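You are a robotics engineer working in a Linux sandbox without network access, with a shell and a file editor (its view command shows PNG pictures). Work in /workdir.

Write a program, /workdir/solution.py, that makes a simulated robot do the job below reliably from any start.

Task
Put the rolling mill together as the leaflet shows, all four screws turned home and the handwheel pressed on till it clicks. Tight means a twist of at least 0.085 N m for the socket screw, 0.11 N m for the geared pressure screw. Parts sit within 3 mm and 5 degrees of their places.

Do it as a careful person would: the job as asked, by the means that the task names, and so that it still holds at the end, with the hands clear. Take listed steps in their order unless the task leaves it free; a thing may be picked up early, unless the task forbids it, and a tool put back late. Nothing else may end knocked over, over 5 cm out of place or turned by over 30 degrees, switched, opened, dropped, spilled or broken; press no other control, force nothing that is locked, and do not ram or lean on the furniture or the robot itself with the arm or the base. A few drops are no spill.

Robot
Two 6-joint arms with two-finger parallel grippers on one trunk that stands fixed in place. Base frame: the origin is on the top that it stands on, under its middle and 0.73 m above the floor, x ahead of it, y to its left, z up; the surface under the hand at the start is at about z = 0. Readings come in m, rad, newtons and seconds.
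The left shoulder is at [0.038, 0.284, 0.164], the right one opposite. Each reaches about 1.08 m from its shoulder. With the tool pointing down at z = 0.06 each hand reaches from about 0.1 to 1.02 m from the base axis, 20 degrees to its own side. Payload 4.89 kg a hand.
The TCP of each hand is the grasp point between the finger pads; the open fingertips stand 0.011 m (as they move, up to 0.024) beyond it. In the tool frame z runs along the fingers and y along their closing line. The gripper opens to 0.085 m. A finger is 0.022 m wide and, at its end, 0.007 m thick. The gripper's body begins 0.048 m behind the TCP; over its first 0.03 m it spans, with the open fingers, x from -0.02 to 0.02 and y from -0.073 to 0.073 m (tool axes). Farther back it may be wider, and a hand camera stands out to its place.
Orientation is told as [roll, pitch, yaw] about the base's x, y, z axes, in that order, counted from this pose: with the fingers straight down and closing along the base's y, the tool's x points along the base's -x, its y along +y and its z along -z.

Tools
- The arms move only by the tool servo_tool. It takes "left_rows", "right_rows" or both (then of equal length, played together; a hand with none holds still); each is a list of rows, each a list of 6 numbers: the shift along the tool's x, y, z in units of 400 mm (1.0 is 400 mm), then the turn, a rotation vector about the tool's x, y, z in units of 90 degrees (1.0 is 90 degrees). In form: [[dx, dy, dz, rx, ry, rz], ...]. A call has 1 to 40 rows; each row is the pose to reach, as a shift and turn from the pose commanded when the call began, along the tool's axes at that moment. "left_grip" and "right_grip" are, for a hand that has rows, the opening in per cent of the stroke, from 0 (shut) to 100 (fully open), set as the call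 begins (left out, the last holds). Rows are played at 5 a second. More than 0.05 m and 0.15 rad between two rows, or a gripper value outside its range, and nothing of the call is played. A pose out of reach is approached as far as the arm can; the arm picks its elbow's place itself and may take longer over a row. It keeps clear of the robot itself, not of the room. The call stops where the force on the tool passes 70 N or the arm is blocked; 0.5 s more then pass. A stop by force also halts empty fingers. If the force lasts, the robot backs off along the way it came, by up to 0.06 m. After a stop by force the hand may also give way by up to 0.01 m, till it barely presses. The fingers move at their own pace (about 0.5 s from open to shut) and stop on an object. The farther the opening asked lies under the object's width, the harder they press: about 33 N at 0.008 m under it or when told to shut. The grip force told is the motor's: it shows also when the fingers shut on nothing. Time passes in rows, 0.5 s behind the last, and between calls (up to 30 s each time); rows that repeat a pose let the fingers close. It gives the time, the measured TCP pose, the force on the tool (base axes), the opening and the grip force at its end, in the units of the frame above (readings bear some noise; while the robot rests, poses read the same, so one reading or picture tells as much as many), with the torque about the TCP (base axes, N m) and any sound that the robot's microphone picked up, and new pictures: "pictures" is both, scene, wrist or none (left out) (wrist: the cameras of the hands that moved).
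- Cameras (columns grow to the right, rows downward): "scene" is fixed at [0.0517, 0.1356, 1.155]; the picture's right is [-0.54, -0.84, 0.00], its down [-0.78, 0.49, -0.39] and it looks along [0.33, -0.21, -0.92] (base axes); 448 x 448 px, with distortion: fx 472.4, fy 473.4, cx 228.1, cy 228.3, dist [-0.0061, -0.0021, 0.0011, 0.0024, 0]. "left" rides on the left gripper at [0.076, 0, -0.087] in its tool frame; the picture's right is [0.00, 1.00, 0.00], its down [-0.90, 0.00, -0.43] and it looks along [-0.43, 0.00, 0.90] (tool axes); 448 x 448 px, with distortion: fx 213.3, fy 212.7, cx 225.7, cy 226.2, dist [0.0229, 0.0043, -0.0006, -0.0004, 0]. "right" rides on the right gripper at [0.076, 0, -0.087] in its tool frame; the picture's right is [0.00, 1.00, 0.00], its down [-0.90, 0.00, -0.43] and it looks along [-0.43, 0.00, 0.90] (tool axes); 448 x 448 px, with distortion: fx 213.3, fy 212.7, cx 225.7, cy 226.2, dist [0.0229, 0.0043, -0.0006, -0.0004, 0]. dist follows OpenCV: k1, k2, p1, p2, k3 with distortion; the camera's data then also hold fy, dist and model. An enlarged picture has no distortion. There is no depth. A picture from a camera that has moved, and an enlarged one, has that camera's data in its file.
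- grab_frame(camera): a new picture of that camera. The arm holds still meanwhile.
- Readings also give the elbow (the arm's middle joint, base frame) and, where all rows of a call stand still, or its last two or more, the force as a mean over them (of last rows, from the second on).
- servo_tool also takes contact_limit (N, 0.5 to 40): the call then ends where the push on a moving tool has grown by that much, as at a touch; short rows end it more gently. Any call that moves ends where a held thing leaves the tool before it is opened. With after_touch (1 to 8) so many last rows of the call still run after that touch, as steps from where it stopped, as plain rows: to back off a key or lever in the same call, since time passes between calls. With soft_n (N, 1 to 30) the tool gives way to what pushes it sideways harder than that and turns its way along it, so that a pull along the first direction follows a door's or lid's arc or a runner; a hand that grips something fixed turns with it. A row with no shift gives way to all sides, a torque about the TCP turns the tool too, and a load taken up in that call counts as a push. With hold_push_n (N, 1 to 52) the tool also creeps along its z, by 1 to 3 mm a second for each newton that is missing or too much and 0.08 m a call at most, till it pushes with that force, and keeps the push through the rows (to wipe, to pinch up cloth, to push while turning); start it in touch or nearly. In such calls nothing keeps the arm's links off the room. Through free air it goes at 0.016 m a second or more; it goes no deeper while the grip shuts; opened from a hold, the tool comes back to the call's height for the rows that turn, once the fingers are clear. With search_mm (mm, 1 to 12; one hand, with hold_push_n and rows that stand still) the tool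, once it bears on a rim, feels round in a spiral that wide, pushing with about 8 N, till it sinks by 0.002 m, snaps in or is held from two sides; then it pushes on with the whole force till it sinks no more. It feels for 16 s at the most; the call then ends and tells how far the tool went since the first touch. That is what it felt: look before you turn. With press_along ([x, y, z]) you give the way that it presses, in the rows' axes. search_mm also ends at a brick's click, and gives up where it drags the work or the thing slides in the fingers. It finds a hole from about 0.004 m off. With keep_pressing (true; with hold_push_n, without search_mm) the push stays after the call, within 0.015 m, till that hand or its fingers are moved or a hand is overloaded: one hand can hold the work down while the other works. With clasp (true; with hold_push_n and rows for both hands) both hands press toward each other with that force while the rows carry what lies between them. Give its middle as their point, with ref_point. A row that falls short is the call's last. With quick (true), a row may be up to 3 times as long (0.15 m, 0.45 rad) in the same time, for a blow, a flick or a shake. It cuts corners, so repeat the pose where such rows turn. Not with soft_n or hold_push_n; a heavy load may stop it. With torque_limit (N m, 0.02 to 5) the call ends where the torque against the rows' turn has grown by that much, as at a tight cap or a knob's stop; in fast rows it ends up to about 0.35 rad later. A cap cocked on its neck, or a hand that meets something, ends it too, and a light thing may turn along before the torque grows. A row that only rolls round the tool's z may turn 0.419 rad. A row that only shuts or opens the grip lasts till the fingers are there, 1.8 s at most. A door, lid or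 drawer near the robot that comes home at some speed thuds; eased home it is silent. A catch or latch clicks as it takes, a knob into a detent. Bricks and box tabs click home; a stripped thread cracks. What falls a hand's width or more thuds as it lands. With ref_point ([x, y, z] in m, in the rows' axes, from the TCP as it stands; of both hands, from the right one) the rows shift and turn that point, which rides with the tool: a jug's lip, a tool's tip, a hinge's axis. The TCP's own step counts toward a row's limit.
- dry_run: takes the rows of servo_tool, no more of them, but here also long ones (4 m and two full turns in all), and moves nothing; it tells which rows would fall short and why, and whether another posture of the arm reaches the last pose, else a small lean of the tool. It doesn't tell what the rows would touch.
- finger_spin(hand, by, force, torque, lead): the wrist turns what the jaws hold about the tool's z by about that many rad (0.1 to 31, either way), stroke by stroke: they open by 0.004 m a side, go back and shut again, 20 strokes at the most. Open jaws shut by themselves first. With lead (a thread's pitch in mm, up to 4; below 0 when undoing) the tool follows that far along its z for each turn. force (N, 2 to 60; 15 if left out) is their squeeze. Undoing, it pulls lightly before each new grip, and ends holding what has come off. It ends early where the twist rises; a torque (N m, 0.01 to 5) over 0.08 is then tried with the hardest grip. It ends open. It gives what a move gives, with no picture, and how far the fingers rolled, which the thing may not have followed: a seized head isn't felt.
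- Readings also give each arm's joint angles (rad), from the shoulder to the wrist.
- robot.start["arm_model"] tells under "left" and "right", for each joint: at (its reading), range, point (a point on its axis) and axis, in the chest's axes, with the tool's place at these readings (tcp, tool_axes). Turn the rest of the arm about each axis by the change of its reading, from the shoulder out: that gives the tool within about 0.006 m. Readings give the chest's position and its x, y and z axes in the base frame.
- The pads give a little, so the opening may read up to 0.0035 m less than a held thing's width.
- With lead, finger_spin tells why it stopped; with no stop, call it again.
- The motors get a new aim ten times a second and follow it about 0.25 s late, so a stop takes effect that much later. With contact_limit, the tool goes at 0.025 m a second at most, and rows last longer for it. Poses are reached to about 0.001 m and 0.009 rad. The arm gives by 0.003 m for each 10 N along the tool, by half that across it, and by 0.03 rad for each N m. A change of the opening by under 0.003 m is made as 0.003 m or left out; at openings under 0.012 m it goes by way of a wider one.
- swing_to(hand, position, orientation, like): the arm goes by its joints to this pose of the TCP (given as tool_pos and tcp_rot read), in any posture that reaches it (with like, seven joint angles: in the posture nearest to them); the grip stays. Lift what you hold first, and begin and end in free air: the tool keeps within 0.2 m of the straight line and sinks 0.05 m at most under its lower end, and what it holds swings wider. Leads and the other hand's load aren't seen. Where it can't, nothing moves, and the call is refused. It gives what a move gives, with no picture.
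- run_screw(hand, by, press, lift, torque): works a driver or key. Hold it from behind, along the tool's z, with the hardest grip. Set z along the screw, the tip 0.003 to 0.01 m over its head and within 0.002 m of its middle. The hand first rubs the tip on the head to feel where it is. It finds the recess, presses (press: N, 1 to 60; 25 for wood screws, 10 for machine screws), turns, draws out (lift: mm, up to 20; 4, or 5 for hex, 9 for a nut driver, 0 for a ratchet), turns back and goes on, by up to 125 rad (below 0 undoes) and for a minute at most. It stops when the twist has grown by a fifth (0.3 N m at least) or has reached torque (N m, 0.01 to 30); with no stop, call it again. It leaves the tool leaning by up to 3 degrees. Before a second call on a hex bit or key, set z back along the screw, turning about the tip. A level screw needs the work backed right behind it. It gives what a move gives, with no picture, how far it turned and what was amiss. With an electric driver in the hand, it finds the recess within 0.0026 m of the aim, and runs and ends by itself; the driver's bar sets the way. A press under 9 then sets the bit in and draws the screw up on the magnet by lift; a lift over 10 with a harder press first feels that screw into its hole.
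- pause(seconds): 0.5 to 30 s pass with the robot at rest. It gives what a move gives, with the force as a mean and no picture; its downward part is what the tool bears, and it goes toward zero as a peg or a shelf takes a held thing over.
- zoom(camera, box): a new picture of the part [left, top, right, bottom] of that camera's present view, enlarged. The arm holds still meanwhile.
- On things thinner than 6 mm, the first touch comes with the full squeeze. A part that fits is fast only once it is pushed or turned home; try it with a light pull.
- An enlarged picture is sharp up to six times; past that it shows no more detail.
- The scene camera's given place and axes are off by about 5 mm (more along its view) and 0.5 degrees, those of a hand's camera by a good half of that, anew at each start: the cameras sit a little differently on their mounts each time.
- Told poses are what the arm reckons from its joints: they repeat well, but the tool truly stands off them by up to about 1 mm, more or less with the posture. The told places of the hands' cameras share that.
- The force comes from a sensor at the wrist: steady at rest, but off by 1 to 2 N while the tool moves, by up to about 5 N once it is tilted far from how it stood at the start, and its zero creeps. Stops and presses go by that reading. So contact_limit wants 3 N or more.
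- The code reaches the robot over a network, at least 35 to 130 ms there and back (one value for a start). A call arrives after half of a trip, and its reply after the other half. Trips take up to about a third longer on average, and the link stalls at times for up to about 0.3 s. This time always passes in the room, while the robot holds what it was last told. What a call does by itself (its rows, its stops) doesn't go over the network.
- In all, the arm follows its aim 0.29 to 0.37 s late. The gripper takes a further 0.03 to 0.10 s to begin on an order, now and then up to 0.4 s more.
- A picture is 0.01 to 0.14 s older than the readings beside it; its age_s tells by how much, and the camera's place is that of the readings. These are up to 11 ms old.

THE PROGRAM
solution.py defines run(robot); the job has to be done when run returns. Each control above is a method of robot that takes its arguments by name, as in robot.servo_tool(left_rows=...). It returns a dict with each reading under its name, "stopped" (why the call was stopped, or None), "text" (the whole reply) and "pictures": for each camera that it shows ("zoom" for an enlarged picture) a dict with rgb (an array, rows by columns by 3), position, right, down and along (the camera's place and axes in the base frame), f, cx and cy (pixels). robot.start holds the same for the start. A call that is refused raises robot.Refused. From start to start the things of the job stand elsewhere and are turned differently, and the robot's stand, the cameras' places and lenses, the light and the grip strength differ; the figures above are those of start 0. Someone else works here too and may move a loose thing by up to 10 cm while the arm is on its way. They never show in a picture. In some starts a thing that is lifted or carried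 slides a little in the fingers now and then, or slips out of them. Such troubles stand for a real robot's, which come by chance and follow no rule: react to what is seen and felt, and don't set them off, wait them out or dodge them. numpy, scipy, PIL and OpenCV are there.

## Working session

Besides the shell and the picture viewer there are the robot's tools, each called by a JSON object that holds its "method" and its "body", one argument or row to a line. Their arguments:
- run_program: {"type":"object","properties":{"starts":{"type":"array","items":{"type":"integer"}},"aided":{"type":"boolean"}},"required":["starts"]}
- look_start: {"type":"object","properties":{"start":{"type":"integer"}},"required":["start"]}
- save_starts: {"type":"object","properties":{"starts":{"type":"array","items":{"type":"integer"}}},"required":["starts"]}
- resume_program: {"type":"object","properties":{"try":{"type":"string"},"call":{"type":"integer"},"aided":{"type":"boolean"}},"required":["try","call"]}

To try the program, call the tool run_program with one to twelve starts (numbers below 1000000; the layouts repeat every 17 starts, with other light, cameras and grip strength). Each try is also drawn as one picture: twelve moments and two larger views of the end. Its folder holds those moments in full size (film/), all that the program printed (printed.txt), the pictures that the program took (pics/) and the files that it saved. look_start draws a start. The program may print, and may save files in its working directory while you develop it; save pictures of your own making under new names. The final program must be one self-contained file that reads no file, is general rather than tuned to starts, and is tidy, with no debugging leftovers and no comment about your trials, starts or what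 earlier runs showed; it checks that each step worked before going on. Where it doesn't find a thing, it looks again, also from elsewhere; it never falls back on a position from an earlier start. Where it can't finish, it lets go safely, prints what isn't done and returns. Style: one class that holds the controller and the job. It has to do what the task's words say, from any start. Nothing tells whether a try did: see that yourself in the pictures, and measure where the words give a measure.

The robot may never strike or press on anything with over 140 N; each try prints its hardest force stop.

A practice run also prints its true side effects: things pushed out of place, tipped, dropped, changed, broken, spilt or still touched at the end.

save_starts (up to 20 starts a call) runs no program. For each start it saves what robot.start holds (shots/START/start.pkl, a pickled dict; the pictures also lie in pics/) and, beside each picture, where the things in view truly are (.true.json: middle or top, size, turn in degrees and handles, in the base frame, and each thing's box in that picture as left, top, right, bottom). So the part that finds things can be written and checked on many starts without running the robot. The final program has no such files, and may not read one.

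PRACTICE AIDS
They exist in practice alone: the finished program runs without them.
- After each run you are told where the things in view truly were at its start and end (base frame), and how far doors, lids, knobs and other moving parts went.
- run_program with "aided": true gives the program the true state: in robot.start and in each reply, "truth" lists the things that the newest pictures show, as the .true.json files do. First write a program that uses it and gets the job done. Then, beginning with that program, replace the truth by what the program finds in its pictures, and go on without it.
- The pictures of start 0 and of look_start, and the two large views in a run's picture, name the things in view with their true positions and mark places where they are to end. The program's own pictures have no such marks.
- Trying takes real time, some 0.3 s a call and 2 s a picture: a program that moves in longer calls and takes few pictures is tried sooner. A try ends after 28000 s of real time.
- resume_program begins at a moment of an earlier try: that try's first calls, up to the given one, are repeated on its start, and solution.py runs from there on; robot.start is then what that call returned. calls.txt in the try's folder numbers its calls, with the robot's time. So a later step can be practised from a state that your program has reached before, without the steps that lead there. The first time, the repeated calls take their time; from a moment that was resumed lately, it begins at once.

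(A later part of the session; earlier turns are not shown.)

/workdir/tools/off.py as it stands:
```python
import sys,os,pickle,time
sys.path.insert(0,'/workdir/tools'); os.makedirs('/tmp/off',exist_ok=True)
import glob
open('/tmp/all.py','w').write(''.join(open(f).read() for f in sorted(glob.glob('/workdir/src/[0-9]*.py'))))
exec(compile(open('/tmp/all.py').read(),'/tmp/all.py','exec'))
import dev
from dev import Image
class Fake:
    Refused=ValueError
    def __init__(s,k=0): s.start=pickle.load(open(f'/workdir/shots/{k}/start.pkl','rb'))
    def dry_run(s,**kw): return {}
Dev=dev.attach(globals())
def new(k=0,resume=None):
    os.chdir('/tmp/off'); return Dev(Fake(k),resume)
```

```bash
cd /workdir; md5sum solution.py /tmp/solution_042.py; ls; ls src tools foot; wc -l src/*
```

```text
e9a36430c7fdd45d7fb847d9c1bda8c1  solution.py
e9a36430c7fdd45d7fb847d9c1bda8c1  /tmp/solution_042.py
build.sh
data
foot
lg.sh
pics
runs
shots
solution.py
src
start0
tools
v
foot:
a.py
b.py
carry.py
dabmap.py
drops.py
final.py
full.py
mix.py
slip.py
sock.py
survey.py

src:
10_geom.py
15_pictures.py
20_arm.py
30_parts.py
35_finding.py
40_posing.py
50_control.py
60_look.py
62_close.py
65_survey.py
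70_handle.py
75_drive.py
80_job.py

tools:
__pycache__
base0.py
caltest.py
cfg.json
crop.py
det.py
det2.sh
dettest.py
dev.py
ed.py
endshots.py
exload.py
exreg.py
exshow.py
extest.py
hubset.py
hubtest.py
hubtest2.py
kin.py
mc.py
mc2.sh
meas.py
milltest.py
mock.py
mock2.sh
mont.py
off.py
pl.py
plan2.sh
plantest.py
replay.py
showlog.py
spot.py
surv.py
wheel104.py
wheel104b.py
why.py
why2.py
why3.py
   222 src/10_geom.py
   141 src/15_pictures.py
   150 src/20_arm.py
   299 src/30_parts.py
   227 src/35_finding.py
   131 src/40_posing.py
   195 src/50_control.py
    95 src/60_look.py
   134 src/62_close.py
   187 src/65_survey.py
   346 src/70_handle.py
   126 src/75_drive.py
   136 src/80_job.py
  2389 total
```

```bash
cd /workdir; diff -r /tmp/src_042 src; cat tools/wheel104b.py; cat tools/replay.py
```

```text
diff -r /tmp/src_042/30_parts.py src/30_parts.py
52a53
> TURNED_ROUND = turn("z", PI)
diff -r /tmp/src_042/40_posing.py src/40_posing.py
115a116,122
> def hub_shows(pose, pics):
>     """How well the pictures bear out the end of the wheel's hub, which alone tells the wheel's two sides apart."""
>     shape = KINDS["wheel"].shape
>     got, total = borne_out(shape, pose, pics, lambda marks: marks.weight * (shape.points[marks.seen, 1] > 7 * MM))
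>     return got - 0.3 * total
> 
> 
diff -r /tmp/src_042/60_look.py src/60_look.py
88a89,91
>         if part.kind.name == "wheel" and hub_shows(pose @ TURNED_ROUND, [pic]) > hub_shows(pose, [pic]) + 3:
>             self.held.grip, self.held.nominal = self.held.grip @ TURNED_ROUND, self.held.nominal @ TURNED_ROUND
>             raise RuntimeError("the wheel is the wrong way round")
diff -r /tmp/src_042/62_close.py src/62_close.py
104a105,106
>         if part_kind.name == "wheel":
>             best = max(best, self.laid_on(part, best.pose @ TURNED_ROUND, pics), key=lambda f: hub_shows(f.pose, pics))
diff -r /tmp/src_042/70_handle.py src/70_handle.py
75a76,80
>     def way_off(self, part):
>         """The direction in which a part comes free: up, unless it is the wheel and hangs on its shaft."""
>         x, y, z = apply(inv(self.frame.pose @ dict(LEAFLET_ORDER)["wheel"]), middle(part))
>         return self.way_in(part.kind) if np.hypot(x, z) < 0.008 and abs(y) < 0.03 else Z
> 
198d202
<         free = self.force(hand)
212c216,217
<             if self.glide(hand, shift(z=0.04) @ low, 24, 0.01) or norm(self.force(hand) - free) < 16:
---
>             lifted = shift(*0.04 * self.way_off(part)) @ low
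>             if any(self.glide(hand, lifted, 24, 0.01) for _ in range(2)):
exec(open('/workdir/tools/replay.py').read())
R=run_pics('/workdir/runs/045_start104'); rng=np.random.default_rng(1); W=KINDS['wheel']
D=pickle.load(open('/workdir/runs/041_start70/ex_0904.pkl','rb'))
new_hub=hub_shows; res={0:[],1:[]}
for trial in range(14):
    err=twist(np.r_[rng.normal(0,0.002,3),rng.normal(0,0.003,3)])
    for mode in (0,1):
        hub_shows=new_hub if mode else (lambda p,q:0)
        m=RollingMill(Fake(0)); m.set_frame=lambda p:None; m.frame=m.add(KINDS['bridged frame'],at(378,-80,0),'fixed'); m.cameras['right'].shade=D['shade']['right']
        pics=[getpic(R[c],'right') for c in (905,909)]; wide=[getpic(R[c],'right') for c in (904,908)]
        for p in pics+wide: p.own=[(jaws(32,2.0),p.told@inv(m.cameras['right'].mount))]; p.pose=p.told@err
        board=m.add(KINDS['board'],at(436,-274,0)@turn('z',np.radians(-4.5)),'fixed')
        part=m.add(W,board.pose@at(0,0,53),'loose'); ok=m.examine('right',part,pics); res[mode].append(int(np.sign(part.pose[1,1]))*ok)
print('old',res[0]); print('new',res[1])
exec(open('/workdir/tools/off.py').read())
import glob,json
from PIL import Image
U=np.array([1000]*3+[180/np.pi]*3); np.set_printoptions(precision=2,suppress=True,linewidth=200)
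def f6(P): return untwist(P)*U
def run_pics(d):
    L=sorted(glob.glob(d+'/pics/*_zoom.json'),key=lambda f:int(os.path.basename(f).split('_')[0]))
    Z=[int(l.split()[0]) for l in open(d+'/calls.txt') if l.split()[3]=='zoom']
    return dict(zip(Z,L))
def getpic(f,hand='left',width=85):
    j=json.load(open(f)); j['rgb']=np.array(Image.open(f[:-5]+'.png').convert('RGB')); p=picture(j); p.hand=hand
    p.own=[]; return p
def overlay(pics,kind,pose,out,scale=1.0,cols=3):
    ims=[]
    for pic in pics:
        im=pic.rgb.copy(); sh=kind.shape; i=showing(sh,pose,pic)
        for x,y in project(pic,apply(pose,sh.points[i])): cv2.circle(im,(int(x*16),int(y*16)),12,(255,0,255),-1,cv2.LINE_AA,4)
        ims.append(cv2.resize(im,None,fx=scale,fy=scale,interpolation=cv2.INTER_AREA))
    while len(ims)%cols: ims.append(ims[0]*0)
    Image.fromarray(np.vstack([np.hstack(ims[k:k+cols]) for k in range(0,len(ims),cols)])).save(out)
def calib(pics,start,kind=None,reaches=(20,12,6,3,3)):
    shape=(kind or KINDS['frame']).shape; x=np.zeros(12); pose=start
    sigma=np.array([0.005,0.005,0.002,0.003,0.003,0.03]+[0.003]*3+[0.006]*3)
    for p in pics: p.pose=p.told
    for reach in reaches:
        marks=list(filter(None,(edge_marks(shape,pose,p,reach) for p in pics)))
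        x=solve(marks,lambda v:[project(m.pic,apply(start@twist(v[:6]),shape.points[m.seen]),m.pic.told@twist(v[6:])) for m in marks],sigma,np.geomspace(reach/1.7,max(reach/4,0.9),6),x)
        pose=start@twist(x[:6])
        for p in pics: p.pose=p.told@twist(x[6:])
    return pose,twist(x[6:]),[round(agreement(shape,pose,[p]),2) for p in pics]
```

```bash
cd /workdir; cat src/40_posing.py src/60_look.py src/62_close.py
```

```text
# ---------------------------------------------------------------- telling how a thing lies

OUTLINE, MARGIN = 20, 28


def spread_turns(count):
    """Turns that are spread evenly over all there are."""
    k = np.arange(count) + 0.5
    a, b, r, s = 2 * PI * k / np.sqrt(2), 2 * PI * k / 1.53375117, np.sqrt(k / count), np.sqrt(1 - k / count)
    return Rotation.from_quat(np.c_[r * np.sin(a), r * np.cos(a), s * np.sin(b), s * np.cos(b)]).as_matrix()


TURNS = spread_turns(4000)
SIDES = spread_turns(300)[:, 2]


def any_turns(part_kind):
    """All the ways that a thing can be turned, its symmetries aside."""
    return TURNS[np.einsum("nij,sji->ns", TURNS, np.array(part_kind.symmetries)[:, :3, :3]).argmax(1) == 0]


def resting_turns(part_kind, rest):
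    return [(turn("z", yaw) @ rest)[:3, :3] for yaw in np.arange(0, 2 * PI / rest_symmetry(part_kind, rest) - 0.01, PI / 12)]


def lattice(part_kind, centre, halves, finest=0.0):
    """Places in a box, close enough together to look for this kind at each."""
    step = max(part_kind.radius / 10, finest)
    ticks = [np.arange(-int(half / step), int(half / step) + 1) * step for half in halves]
    return centre + np.stack(np.meshgrid(*ticks), -1).reshape(-1, 3)


@functools.cache
def sketch(name, side):
    """Some of a kind's edge points that show from this side, their edges' directions, and points within it."""
    part_kind = KINDS[name]
    shape, normal = part_kind.shape, part_kind.shape.n1 + part_kind.shape.n2
    f1, f2 = shape.n1 @ SIDES[side] > 0, shape.n2 @ SIDES[side] > 0
    seen = np.flatnonzero(np.where(shape.sharp, f1 | f2, f1 != f2))
    seen = seen[~hidden(shape.solids, (shape.points + 0.06 * MM * normal)[seen], part_kind.centre + SIDES[side])]
    length = np.cumsum(shape.size[seen] * norm(np.cross(shape.along[seen], SIDES[side]), axis=1))
    seen = seen[np.searchsorted(length, (np.arange(72) + 0.5) / 72 * length[-1])]
    inward = -normal[seen] / norm(normal[seen], axis=1)[:, None] * 0.1 * part_kind.radius
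    points = shape.points[seen] - part_kind.centre
    return np.vstack([points, (points + inward)[::2]]), shape.along[seen]


def clues(part_kind, pic, centre, shade, known):
    """Notes, at a scale that suits the kind, where unexplained edges run each of eight ways and where its material shows."""
    pic.scale = min(1.0, OUTLINE * norm(pic.pose[:3, 3] - centre) / (part_kind.radius * pic.f))
    small = Record(rgb=cv2.resize(pic.rgb, None, fx=pic.scale, fy=pic.scale, interpolation=cv2.INTER_AREA))
    tones = cv2.resize(pic.tones, small.rgb.shape[1::-1], interpolation=cv2.INTER_AREA)
    right, down = (cv2.Sobel(tones, cv2.CV_32F, *order, scale=1 / 8) for order in ((1, 0), (0, 1)))
    slopes = np.array([norm(down * np.cos(a) - right * np.sin(a), axis=2) for a in np.arange(8) * PI / 8], np.float32)
    edges = (slopes - np.roll(slopes, 4, 0)).clip(0) ** 2
    edges /= edges + 0.03 ** 2
    explained = np.zeros_like(edges)
    for thing in known:
        shape, seen = thing.kind.shape, showing(thing.kind.shape, thing.pose, pic)
        a, b = (project(pic, apply(thing.pose, shape.points[seen] + s * MM * shape.along[seen])) * pic.scale for s in (-1.3, 1.3))
        for start, end, way in zip(np.int32(a), np.int32(b), bearing(b - a)):
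            for k in (way - 1, way, way + 1):
                cv2.line(explained[k % 8], start.tolist(), end.tolist(), 0.85, 3)
    edges = np.array([cv2.GaussianBlur(cv2.dilate(e, np.ones((3, 3))), (0, 0), 0.8) for e in edges * (1 - explained)])
    edges -= 0.6 * cv2.GaussianBlur(edges.mean(0), (0, 0), 4)
    sort_tones(small, shade, 0.5)
    material = np.max([small.looks[tone] for tone in part_kind.tones], axis=0)
    taken = silhouette([([s for s in t.kind.solids if s.tone in MISTAKEN_FOR[part_kind.tones[0]]], t.pose) for t in known], pic)
    free = (1 - silhouette(pic.own, pic)) * (True if pic.free is None else pic.free)
    taken, free = (cv2.resize(np.float32(mask), small.rgb.shape[1::-1]) for mask in (taken, free))
    pic.clues = np.vstack([edges, [(material - 0.4) * (1 - 0.7 * taken)]]) * free


def bearing(along):
    """Which of eight ways lines in a picture run."""
    return np.round(np.arctan2(along[:, 1], along[:, 0]) * 8 / PI).astype(int) % 8


def likely_poses(part_kind, pics, turns, places):
    """For each turn and each patch of places, how well the thing fits the pictures' clues at best, and its pose there."""
    found, patches = [], ((places - places.min(0)) // 0.07) @ [1, 50, 2500]
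    for patch in np.unique(patches):
        spots, views = places[patches == patch], []
        for pic in pics:
            xy = np.int32(project(pic, spots) * pic.scale)
            corner, size = xy.min(0), np.ptp(xy, axis=0) + 1
            move = np.float32([[1, 0, MARGIN - corner[0]], [0, 1, MARGIN - corner[1]]])
            window = np.array([cv2.warpAffine(layer, move, (size + 2 * MARGIN).tolist()) for layer in pic.clues])
            views.append((np.lib.stride_tricks.sliding_window_view(window, size[::-1], (1, 2)), (xy - corner) @ [1, size[0]],
                          (project(pic, spots.mean(0) + MM * np.eye(3)) - project(pic, spots.mean(0))) * pic.scale / MM,
                          pic.pose[:3, 3] - spots.mean(0)))
        for rotation in turns:
            scores = 0.0
            for windows, index, slope, eye in views:
                points, along = sketch(part_kind.name, np.argmax(SIDES @ (eye @ rotation)))
                x, y = np.int32(points @ rotation.T @ slope + MARGIN + 0.5).clip(0, 2 * MARGIN).T
                layers = np.r_[bearing(along @ rotation.T @ slope), np.full(len(points) - len(along), 8)]
                scores = scores + windows[layers, y, x].mean(0).ravel()[index]
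            pose = shift(*spots[scores.argmax()] - rotation @ part_kind.centre)
            pose[:3, :3] = rotation
            found.append((scores.max() / len(pics), pose))
    return found


def best_apart(part_kind, scored, count, least_apart):
    """The best few of the scored poses that differ from one another."""
    kept = []
    for score, pose in sorted(scored, key=lambda s: -s[0])[:30 * count]:
        if len(kept) < count and all(difference(part_kind, pose, other) > least_apart for _, other in kept):
            kept.append((score, pose))
    return kept


def hub_shows(pose, pics):
    """How well the pictures bear out the end of the wheel's hub, which alone tells the wheel's two sides apart."""
    shape = KINDS["wheel"].shape
    got, total = borne_out(shape, pose, pics, lambda marks: marks.weight * (shape.points[marks.seen, 1] > 7 * MM))
    return got - 0.3 * total


def sharpened(part_kind, pics, pose):
    """A likely pose made more exact by trying small turns and shifts of it."""
    for step in (0.12, 0.08, 0.04):
        turns = [twist([0, 0, 0, *axis * step])[:3, :3] @ pose[:3, :3] for axis in (0 * X, X, -X, Y, -Y, Z, -Z)]
        places = lattice(part_kind, apply(pose, part_kind.centre), [0.11 * part_kind.radius] * 3)
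        score, pose = max(likely_poses(part_kind, pics, turns, places), key=lambda s: s[0])
    return score, pose


    # ------------------------------------------------------------ looking

    def enlarge(self, hand, column, row, half):
        camera = self.cameras[hand]
        half = int(np.clip(half, 37, 224))
        column, row = (int(np.clip(v, half, 448 - half)) for v in (column, row))
        reply = self.robot.zoom(camera=hand, box=[column - half, row - half, column + half, row + half])
        pic = picture(reply["pictures"]["zoom"])
        pic.hand, pic.pose = hand, pic.told @ camera.error
        pic.own = [(jaws(self.width(hand), 2.0), self.tool(hand))]
        return pic

    def snap(self, hand, centre, radius):
        """An enlarged picture of what lies within radius of a point."""
        camera = self.cameras[hand]
        x, y, z = apply(inv(self.tool(hand) @ camera.mount), centre)
        return self.enlarge(hand, *camera.centre + camera.f * np.array([x, y]) / z, camera.f * radius / z)

    def portrait(self, hand, thing, spare=0.012):
        return self.snap(hand, middle(thing), thing.kind.radius + spare)

    def cover(self, thing, pics):
        """Notes in each picture what may stand in front of the thing."""
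        for pic in pics:
            eye, ray = pic.pose[:3, 3], middle(thing) - pic.pose[:3, 3]
            pic.covers = list(pic.own)
            for other in self.things:
                nearest = eye + ray * np.clip((middle(other) - eye) @ ray / (ray @ ray), 0, 1)
                if other is not thing and other.state != "lost" \
                        and norm(middle(other) - nearest) < other.kind.radius + thing.kind.radius:
                    pic.covers.append((other.kind.solids, other.pose))

    def match(self, thing, pics, sigma, reaches=(12, 6, 3), axes=np.eye(3), starts=(np.eye(4),)):
        """The thing's pose that fits the pictures best, and how well it does."""
        self.cover(thing, pics)
        poses = [fit(thing.kind.shape, thing.pose @ start, pics, sigma, reaches, axes) for start in starts]
        scores = [agreement(thing.kind.shape, pose, pics) for pose in poses]
        return poses[int(np.argmax(scores))], max(scores)

    def set_frame(self, pose):
        """Takes the frame to stand at this pose, and the table to be as high as its foot."""
        for thing in self.things:
            thing.pose = pose @ thing.seat if thing.state == "mounted" else shift(z=pose[2, 3] - self.table) @ thing.pose
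        self.frame.pose, self.table = pose, pose[2, 3]

    def calibrate(self, hand):
        """Finds how the hand's camera sits on its mount from views all round the frame."""
        camera, shape, pics = self.cameras[hand], self.frame.kind.shape, []
        sides = [[viewpoint(middle(self.frame), 0.28, yaw + aside, tilt) for aside in (0.0, 0.5, -0.5)]
                 for yaw, tilt in ((-1.6, 0.6), (0.0, 0.1), (0.0, 0.6), (1.6, 0.6), (2.6, 0.2), (-2.6, 0.5))]
        sides = [[view for view in views if joints(hand, view) is not None] for views in sides]
        for views in sorted(filter(None, sides), key=lambda views: joints(hand, views[0])[5]):
            if any(self.travel(hand, view) for view in views):
                pics.append(self.portrait(hand, self.frame, 0.0))
        # The frame stands on the same top as the robot, which settles what the views alone leave loose.
        start, x, before = shift(z=-self.table) @ self.frame.pose, np.zeros(12), self.table
        sigma = np.array([0.005, 0.005, 0.00015, 0.003, 0.003, 0.03] + [0.003] * 3 + [0.006] * 3)
        for reach in (20, 12, 6, 3, 3) * bool(pics):
            self.cover(self.frame, pics)
            marks = list(filter(None, (edge_marks(shape, self.frame.pose, pic, reach) for pic in pics)))
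            x = solve(marks, lambda v: [project(m.pic, apply(start @ twist(v[:6]), shape.points[m.seen]),
                                                m.pic.told @ twist(v[6:])) for m in marks],
                      sigma, np.geomspace(reach / 1.7, max(reach / 4, 0.9), 6), x)
            self.set_frame(start @ twist(x[:6]))
            for pic in pics:
                pic.pose = pic.told @ twist(x[6:])
        camera.error, camera.frame = twist(x[6:]), self.frame.pose
        for thing in self.things:
            if thing.source and thing.source.hand == hand and thing is not self.frame:
                pic, point = thing.source, middle(thing)
                truly = Record(f=pic.f, centre=pic.centre, pose=pic.camera @ camera.error @ inv(pic.camera) @ pic.pose)
                seen_at = on_plane(truly, project(pic, point - (self.table - before) * Z), point[2])
                thing.pose, thing.source = shift(*seen_at - point) @ thing.pose, None

    def aim(self, hand):
        """Measures how the held part sits in the fingers, where it may have slid, and where the frame stands."""
        part, tool = self.held.part, self.tool(hand)
        pic, pads = self.portrait(hand, part, 0.008), tool @ at(0, 0, fingertip(self.held.width) - 6)
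        reaches, axes = (24, 12, 6, 3), tool[:3, :3]
        pose, score = self.match(part, [pic], [0.003, 0.001, 0.002, 0.005, 0.06, 0.005], reaches, axes)
        if score < 0.55:
            slides = [at(*-axes[2] * [1, 0, 1] * way) @ turn("y", angle)
                      for way in (0, 5, 10, 15, 20) for angle in (0, -0.2, 0.2, -0.4, 0.4)]
            slides += [turn("z", k / 8) for k in (-2, -1, 1, 2)]
            starts = [inv(part.pose) @ pads @ slide @ inv(pads) @ part.pose for slide in slides]
            slid, better = self.match(part, [pic], [0.003, 0.001, 0.003, 0.005, 0.06, 0.05], reaches, axes, starts)
            pose = slid if better > score + 0.08 else pose
        self.held.grip = inv(tool) @ pose
        if part.kind.name == "wheel" and hub_shows(pose @ TURNED_ROUND, [pic]) > hub_shows(pose, [pic]) + 3:
            self.held.grip, self.held.nominal = self.held.grip @ TURNED_ROUND, self.held.nominal @ TURNED_ROUND
            raise RuntimeError("the wheel is the wrong way round")
        self.set_frame(self.cameras[hand].frame)
        pic = self.snap(hand, apply(self.frame.pose, [0, 0, 0.1]), 0.085)
        self.set_frame(self.match(self.frame, [pic], [0.002, 0.002, 0.001, 0, 0, 0.003], (8, 4, 3))[0])

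    # ------------------------------------------------------------ looking closely at a loose part

    def in_sight(self, part, tool):
        """The share of the part that a hand's camera would see from this pose of the tool."""
        eye = Record(pose=shift(*apply(tool, CAMERA)), own=[])
        self.cover(part, [eye])
        points = apply(part.pose, part.kind.bulk.points[::len(part.kind.bulk.points) // 40 + 1]) + 0.002 * Z
        covered = [hidden(solids, apply(inv(pose), points), apply(inv(pose), eye.pose[:3, 3])) for solids, pose in eye.covers]
        return 1 - np.any(covered, axis=0).mean()

    def close_up(self, hand, part):
        """A close picture of a part; where the things next to it stand is measured from the same place."""
        near = [t for t in self.things if t is not part and t is not self.frame and t.state in ("loose", "fixed") and t.kind.tones
                and distances(t.kind.bulk, apply(inv(t.pose), [middle(part)])).min() < part.kind.radius + 0.05]
        wide = [self.snap(hand, middle(part), 0.16)] if near and part.state != "mounted" else []
        for other in sorted(near, key=lambda t: -t.kind.radius) if wide else ():
            pose, score = self.match(other, wide, [0.005, 0.005, 0, 0, 0, 0.05], (12, 6, 3))
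            if score > other.kind.fair:
                other.pose, other.source = pose, None
        return self.portrait(hand, part, 0.015)

    def side_view(self, hand, part, others):
        """A close picture of the part from another side than from the other poses of the tool."""
        def direction(tool):
            ray = apply(tool, CAMERA) - middle(part)
            return ray / norm(ray)

        near, options = joints(hand, others[-1] if others else self.tool(hand)), []
        for distance, yaw, tilt in itertools.product((0.2, 0.27, 0.35), np.arange(12) * PI / 6, (0.0, 0.3, 0.6, 0.85)):
            view = viewpoint(middle(part), distance + part.kind.radius / 2, yaw, tilt)
            q = joints(hand, view, 0.1)
            if q is not None:
                parallax = min([norm(direction(view) - direction(other)) for other in others] + [0.45])
                options.append((0.3 * norm(q - near) + 8 * (distance - parallax) + 5 * (1 - self.in_sight(part, view)), view))
        world = self.scenery()
        for _, view in sorted(options, key=lambda o: o[0]):
            if self.clearance(world, hand, view, self.width(hand)) > 0.015 and self.travel(hand, view):
                return self.close_up(hand, part)
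        raise RuntimeError(f"no close view of the {part.kind.name}")

    def look_round(self, hand, part, pics, planned=()):
        """Adds side views to the pictures till two, with the planned poses of the tool, show the part unhidden."""
        for _ in range(3):
            tools = [pic.own[0][1] for pic in pics] + list(planned)
            if sum(self.in_sight(part, tool) > 0.7 for tool in tools) < 2 and len(tools) < 5:
                pics.append(self.side_view(hand, part, tools))

    def laid_on(self, part, pose, pics):
        """The part fitted to close pictures near this pose and laid in a rest if it nearly is, with how well that fits."""
        part.pose = pose
        part.pose, score = self.match(part, pics, [0.005, 0.005, 0.003, 0.1, 0.1, 0.15], (24, 12, 6, 3), starts=phases(part.kind))
        evidence = [borne_out(part.kind.shape, part.pose, pics, counted_once)]
        flat = settled(part.kind, part.pose, self.support(middle(part)))
        if flat is not None:
            part.pose = flat
            part.pose, score = self.match(part, pics, [0.002, 0.002, 0.001, 0, 0, 0.03], (6, 3))
            evidence.append(borne_out(part.kind.shape, part.pose, pics, counted_once))
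        got, total = max(evidence)
        taken = any(norm(middle(twin) - middle(part)) < 0.5 * part.kind.radius
                    for twin in self.named(part.kind.name, "loose", "mounted") if twin is not part)
        sunk = distances(gather([(self.frame.kind.bulk, self.frame.pose)]), middle(part)[None]).min() < -3 * MM \
            or apply(part.pose, part.kind.bulk.points)[:, 2].min() < self.table - 4 * MM
        possible = not (taken or sunk)
        return Record(pose=part.pose, score=score * possible, merit=got * possible * (1 if flat is None else 1.05) - 0.25 * total)

    def try_guesses(self, part, pics, guesses, count, telling=None):
        """Fits from the likeliest of the guessed poses, which are first made more exact by the telling pictures."""
        return [self.laid_on(part, sharpened(part.kind, telling or pics, pose)[1], pics)
                for _, pose in best_apart(part.kind, guesses, count, 0.03)]

    def resting_guesses(self, part_kind, pics, centre, halves):
        """Likely poses of a part that lies in one of its rests round about a point."""
        guesses = []
        for rest in part_kind.rests:
            place = [*centre[:2], self.support(centre) + apply(rest, part_kind.centre)[2]]
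            guesses += likely_poses(part_kind, pics, resting_turns(part_kind, rest), lattice(part_kind, place, halves))
        return guesses

    def note_clues(self, hand, part, pics, centre):
        self.cover(part, pics)
        near = [t for t in self.things if t is not part and t.state != "lost" and t.kind.tones
                and norm(middle(t) - centre) < t.kind.radius + part.kind.radius + 0.1]
        for pic in pics:
            clues(part.kind, pic, centre, self.cameras[hand].shade, near)

    def examine(self, hand, part, pics):
        """Fits a loose part to close pictures in every way that it may lie; tells whether they show it there."""
        part_kind, supposed, centre = part.kind, part.pose, middle(part)
        self.note_clues(hand, part, pics, centre)
        guesses = likely_poses(part_kind, pics, [(spin @ supposed)[:3, :3] for spin in spins("z", 2)],
                               lattice(part_kind, centre, [0.016, 0.016, 0.002]))
        guesses += self.resting_guesses(part_kind, pics, centre, [0.016, 0.016, 0])
        fits = [self.laid_on(part, supposed, pics), *self.try_guesses(part, pics, guesses, 4)]
        if max(f.score for f in fits) < SURE:
            places = lattice(part_kind, centre, [0.016, 0.016, 0.012])
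            fits += self.try_guesses(part, pics, likely_poses(part_kind, pics, any_turns(part_kind), places), 5)
        best = max(fits, key=lambda f: f.merit)
        for pose in (best.pose @ flip for flip in part_kind.flips):
            if all(difference(part_kind, pose, f.pose) > 0.002 for f in fits):
                fits.append(self.laid_on(part, pose, pics))
        best = max(fits, key=lambda f: f.merit)
        if best.score < part_kind.fair:
            part.pose = supposed
            return False
        if part_kind.name == "wheel":
            best = max(best, self.laid_on(part, best.pose @ TURNED_ROUND, pics), key=lambda f: hub_shows(f.pose, pics))
        flat = settled(part_kind, best.pose, self.support(apply(best.pose, part_kind.centre)))
        part.pose = best.pose if flat is None else flat
        if self.in_sight(part, pics[-1].own[0][1]) > 0.8:
            part.pose = self.match(part, pics[-1:], [0.002, 0.002, 0, 0, 0, 0.03], (6, 3))[0]
        part.source = None
        return True

    def use(self, hand):
        """Goes by this hand's camera from now on."""
        if self.cameras[hand].frame is None:
            self.calibrate(hand)
        self.set_frame(self.cameras[hand].frame)

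    def inspect(self, part):
        """Looks at where a part may be from two sides; tells whether it is there."""
        hand, pics = self.hand_for(middle(part)), []
        self.use(hand)
        self.look_round(hand, part, pics)
        return self.examine(hand, part, pics)

    def reluctance(self, hand):
        """What speaks against a hand: that its camera is still to be measured, or keeps missing the part."""
        return 1.5 * (self.cameras[hand].frame is None) + 3 * max(0, self.doubts[hand] - 1)

    def hand_for(self, point):
        """The hand that is best placed to look at a point."""
        return min(HANDS, key=lambda hand: -point[1] * MIRROR[hand][1, 1] + 0.2 * self.reluctance(hand))
```

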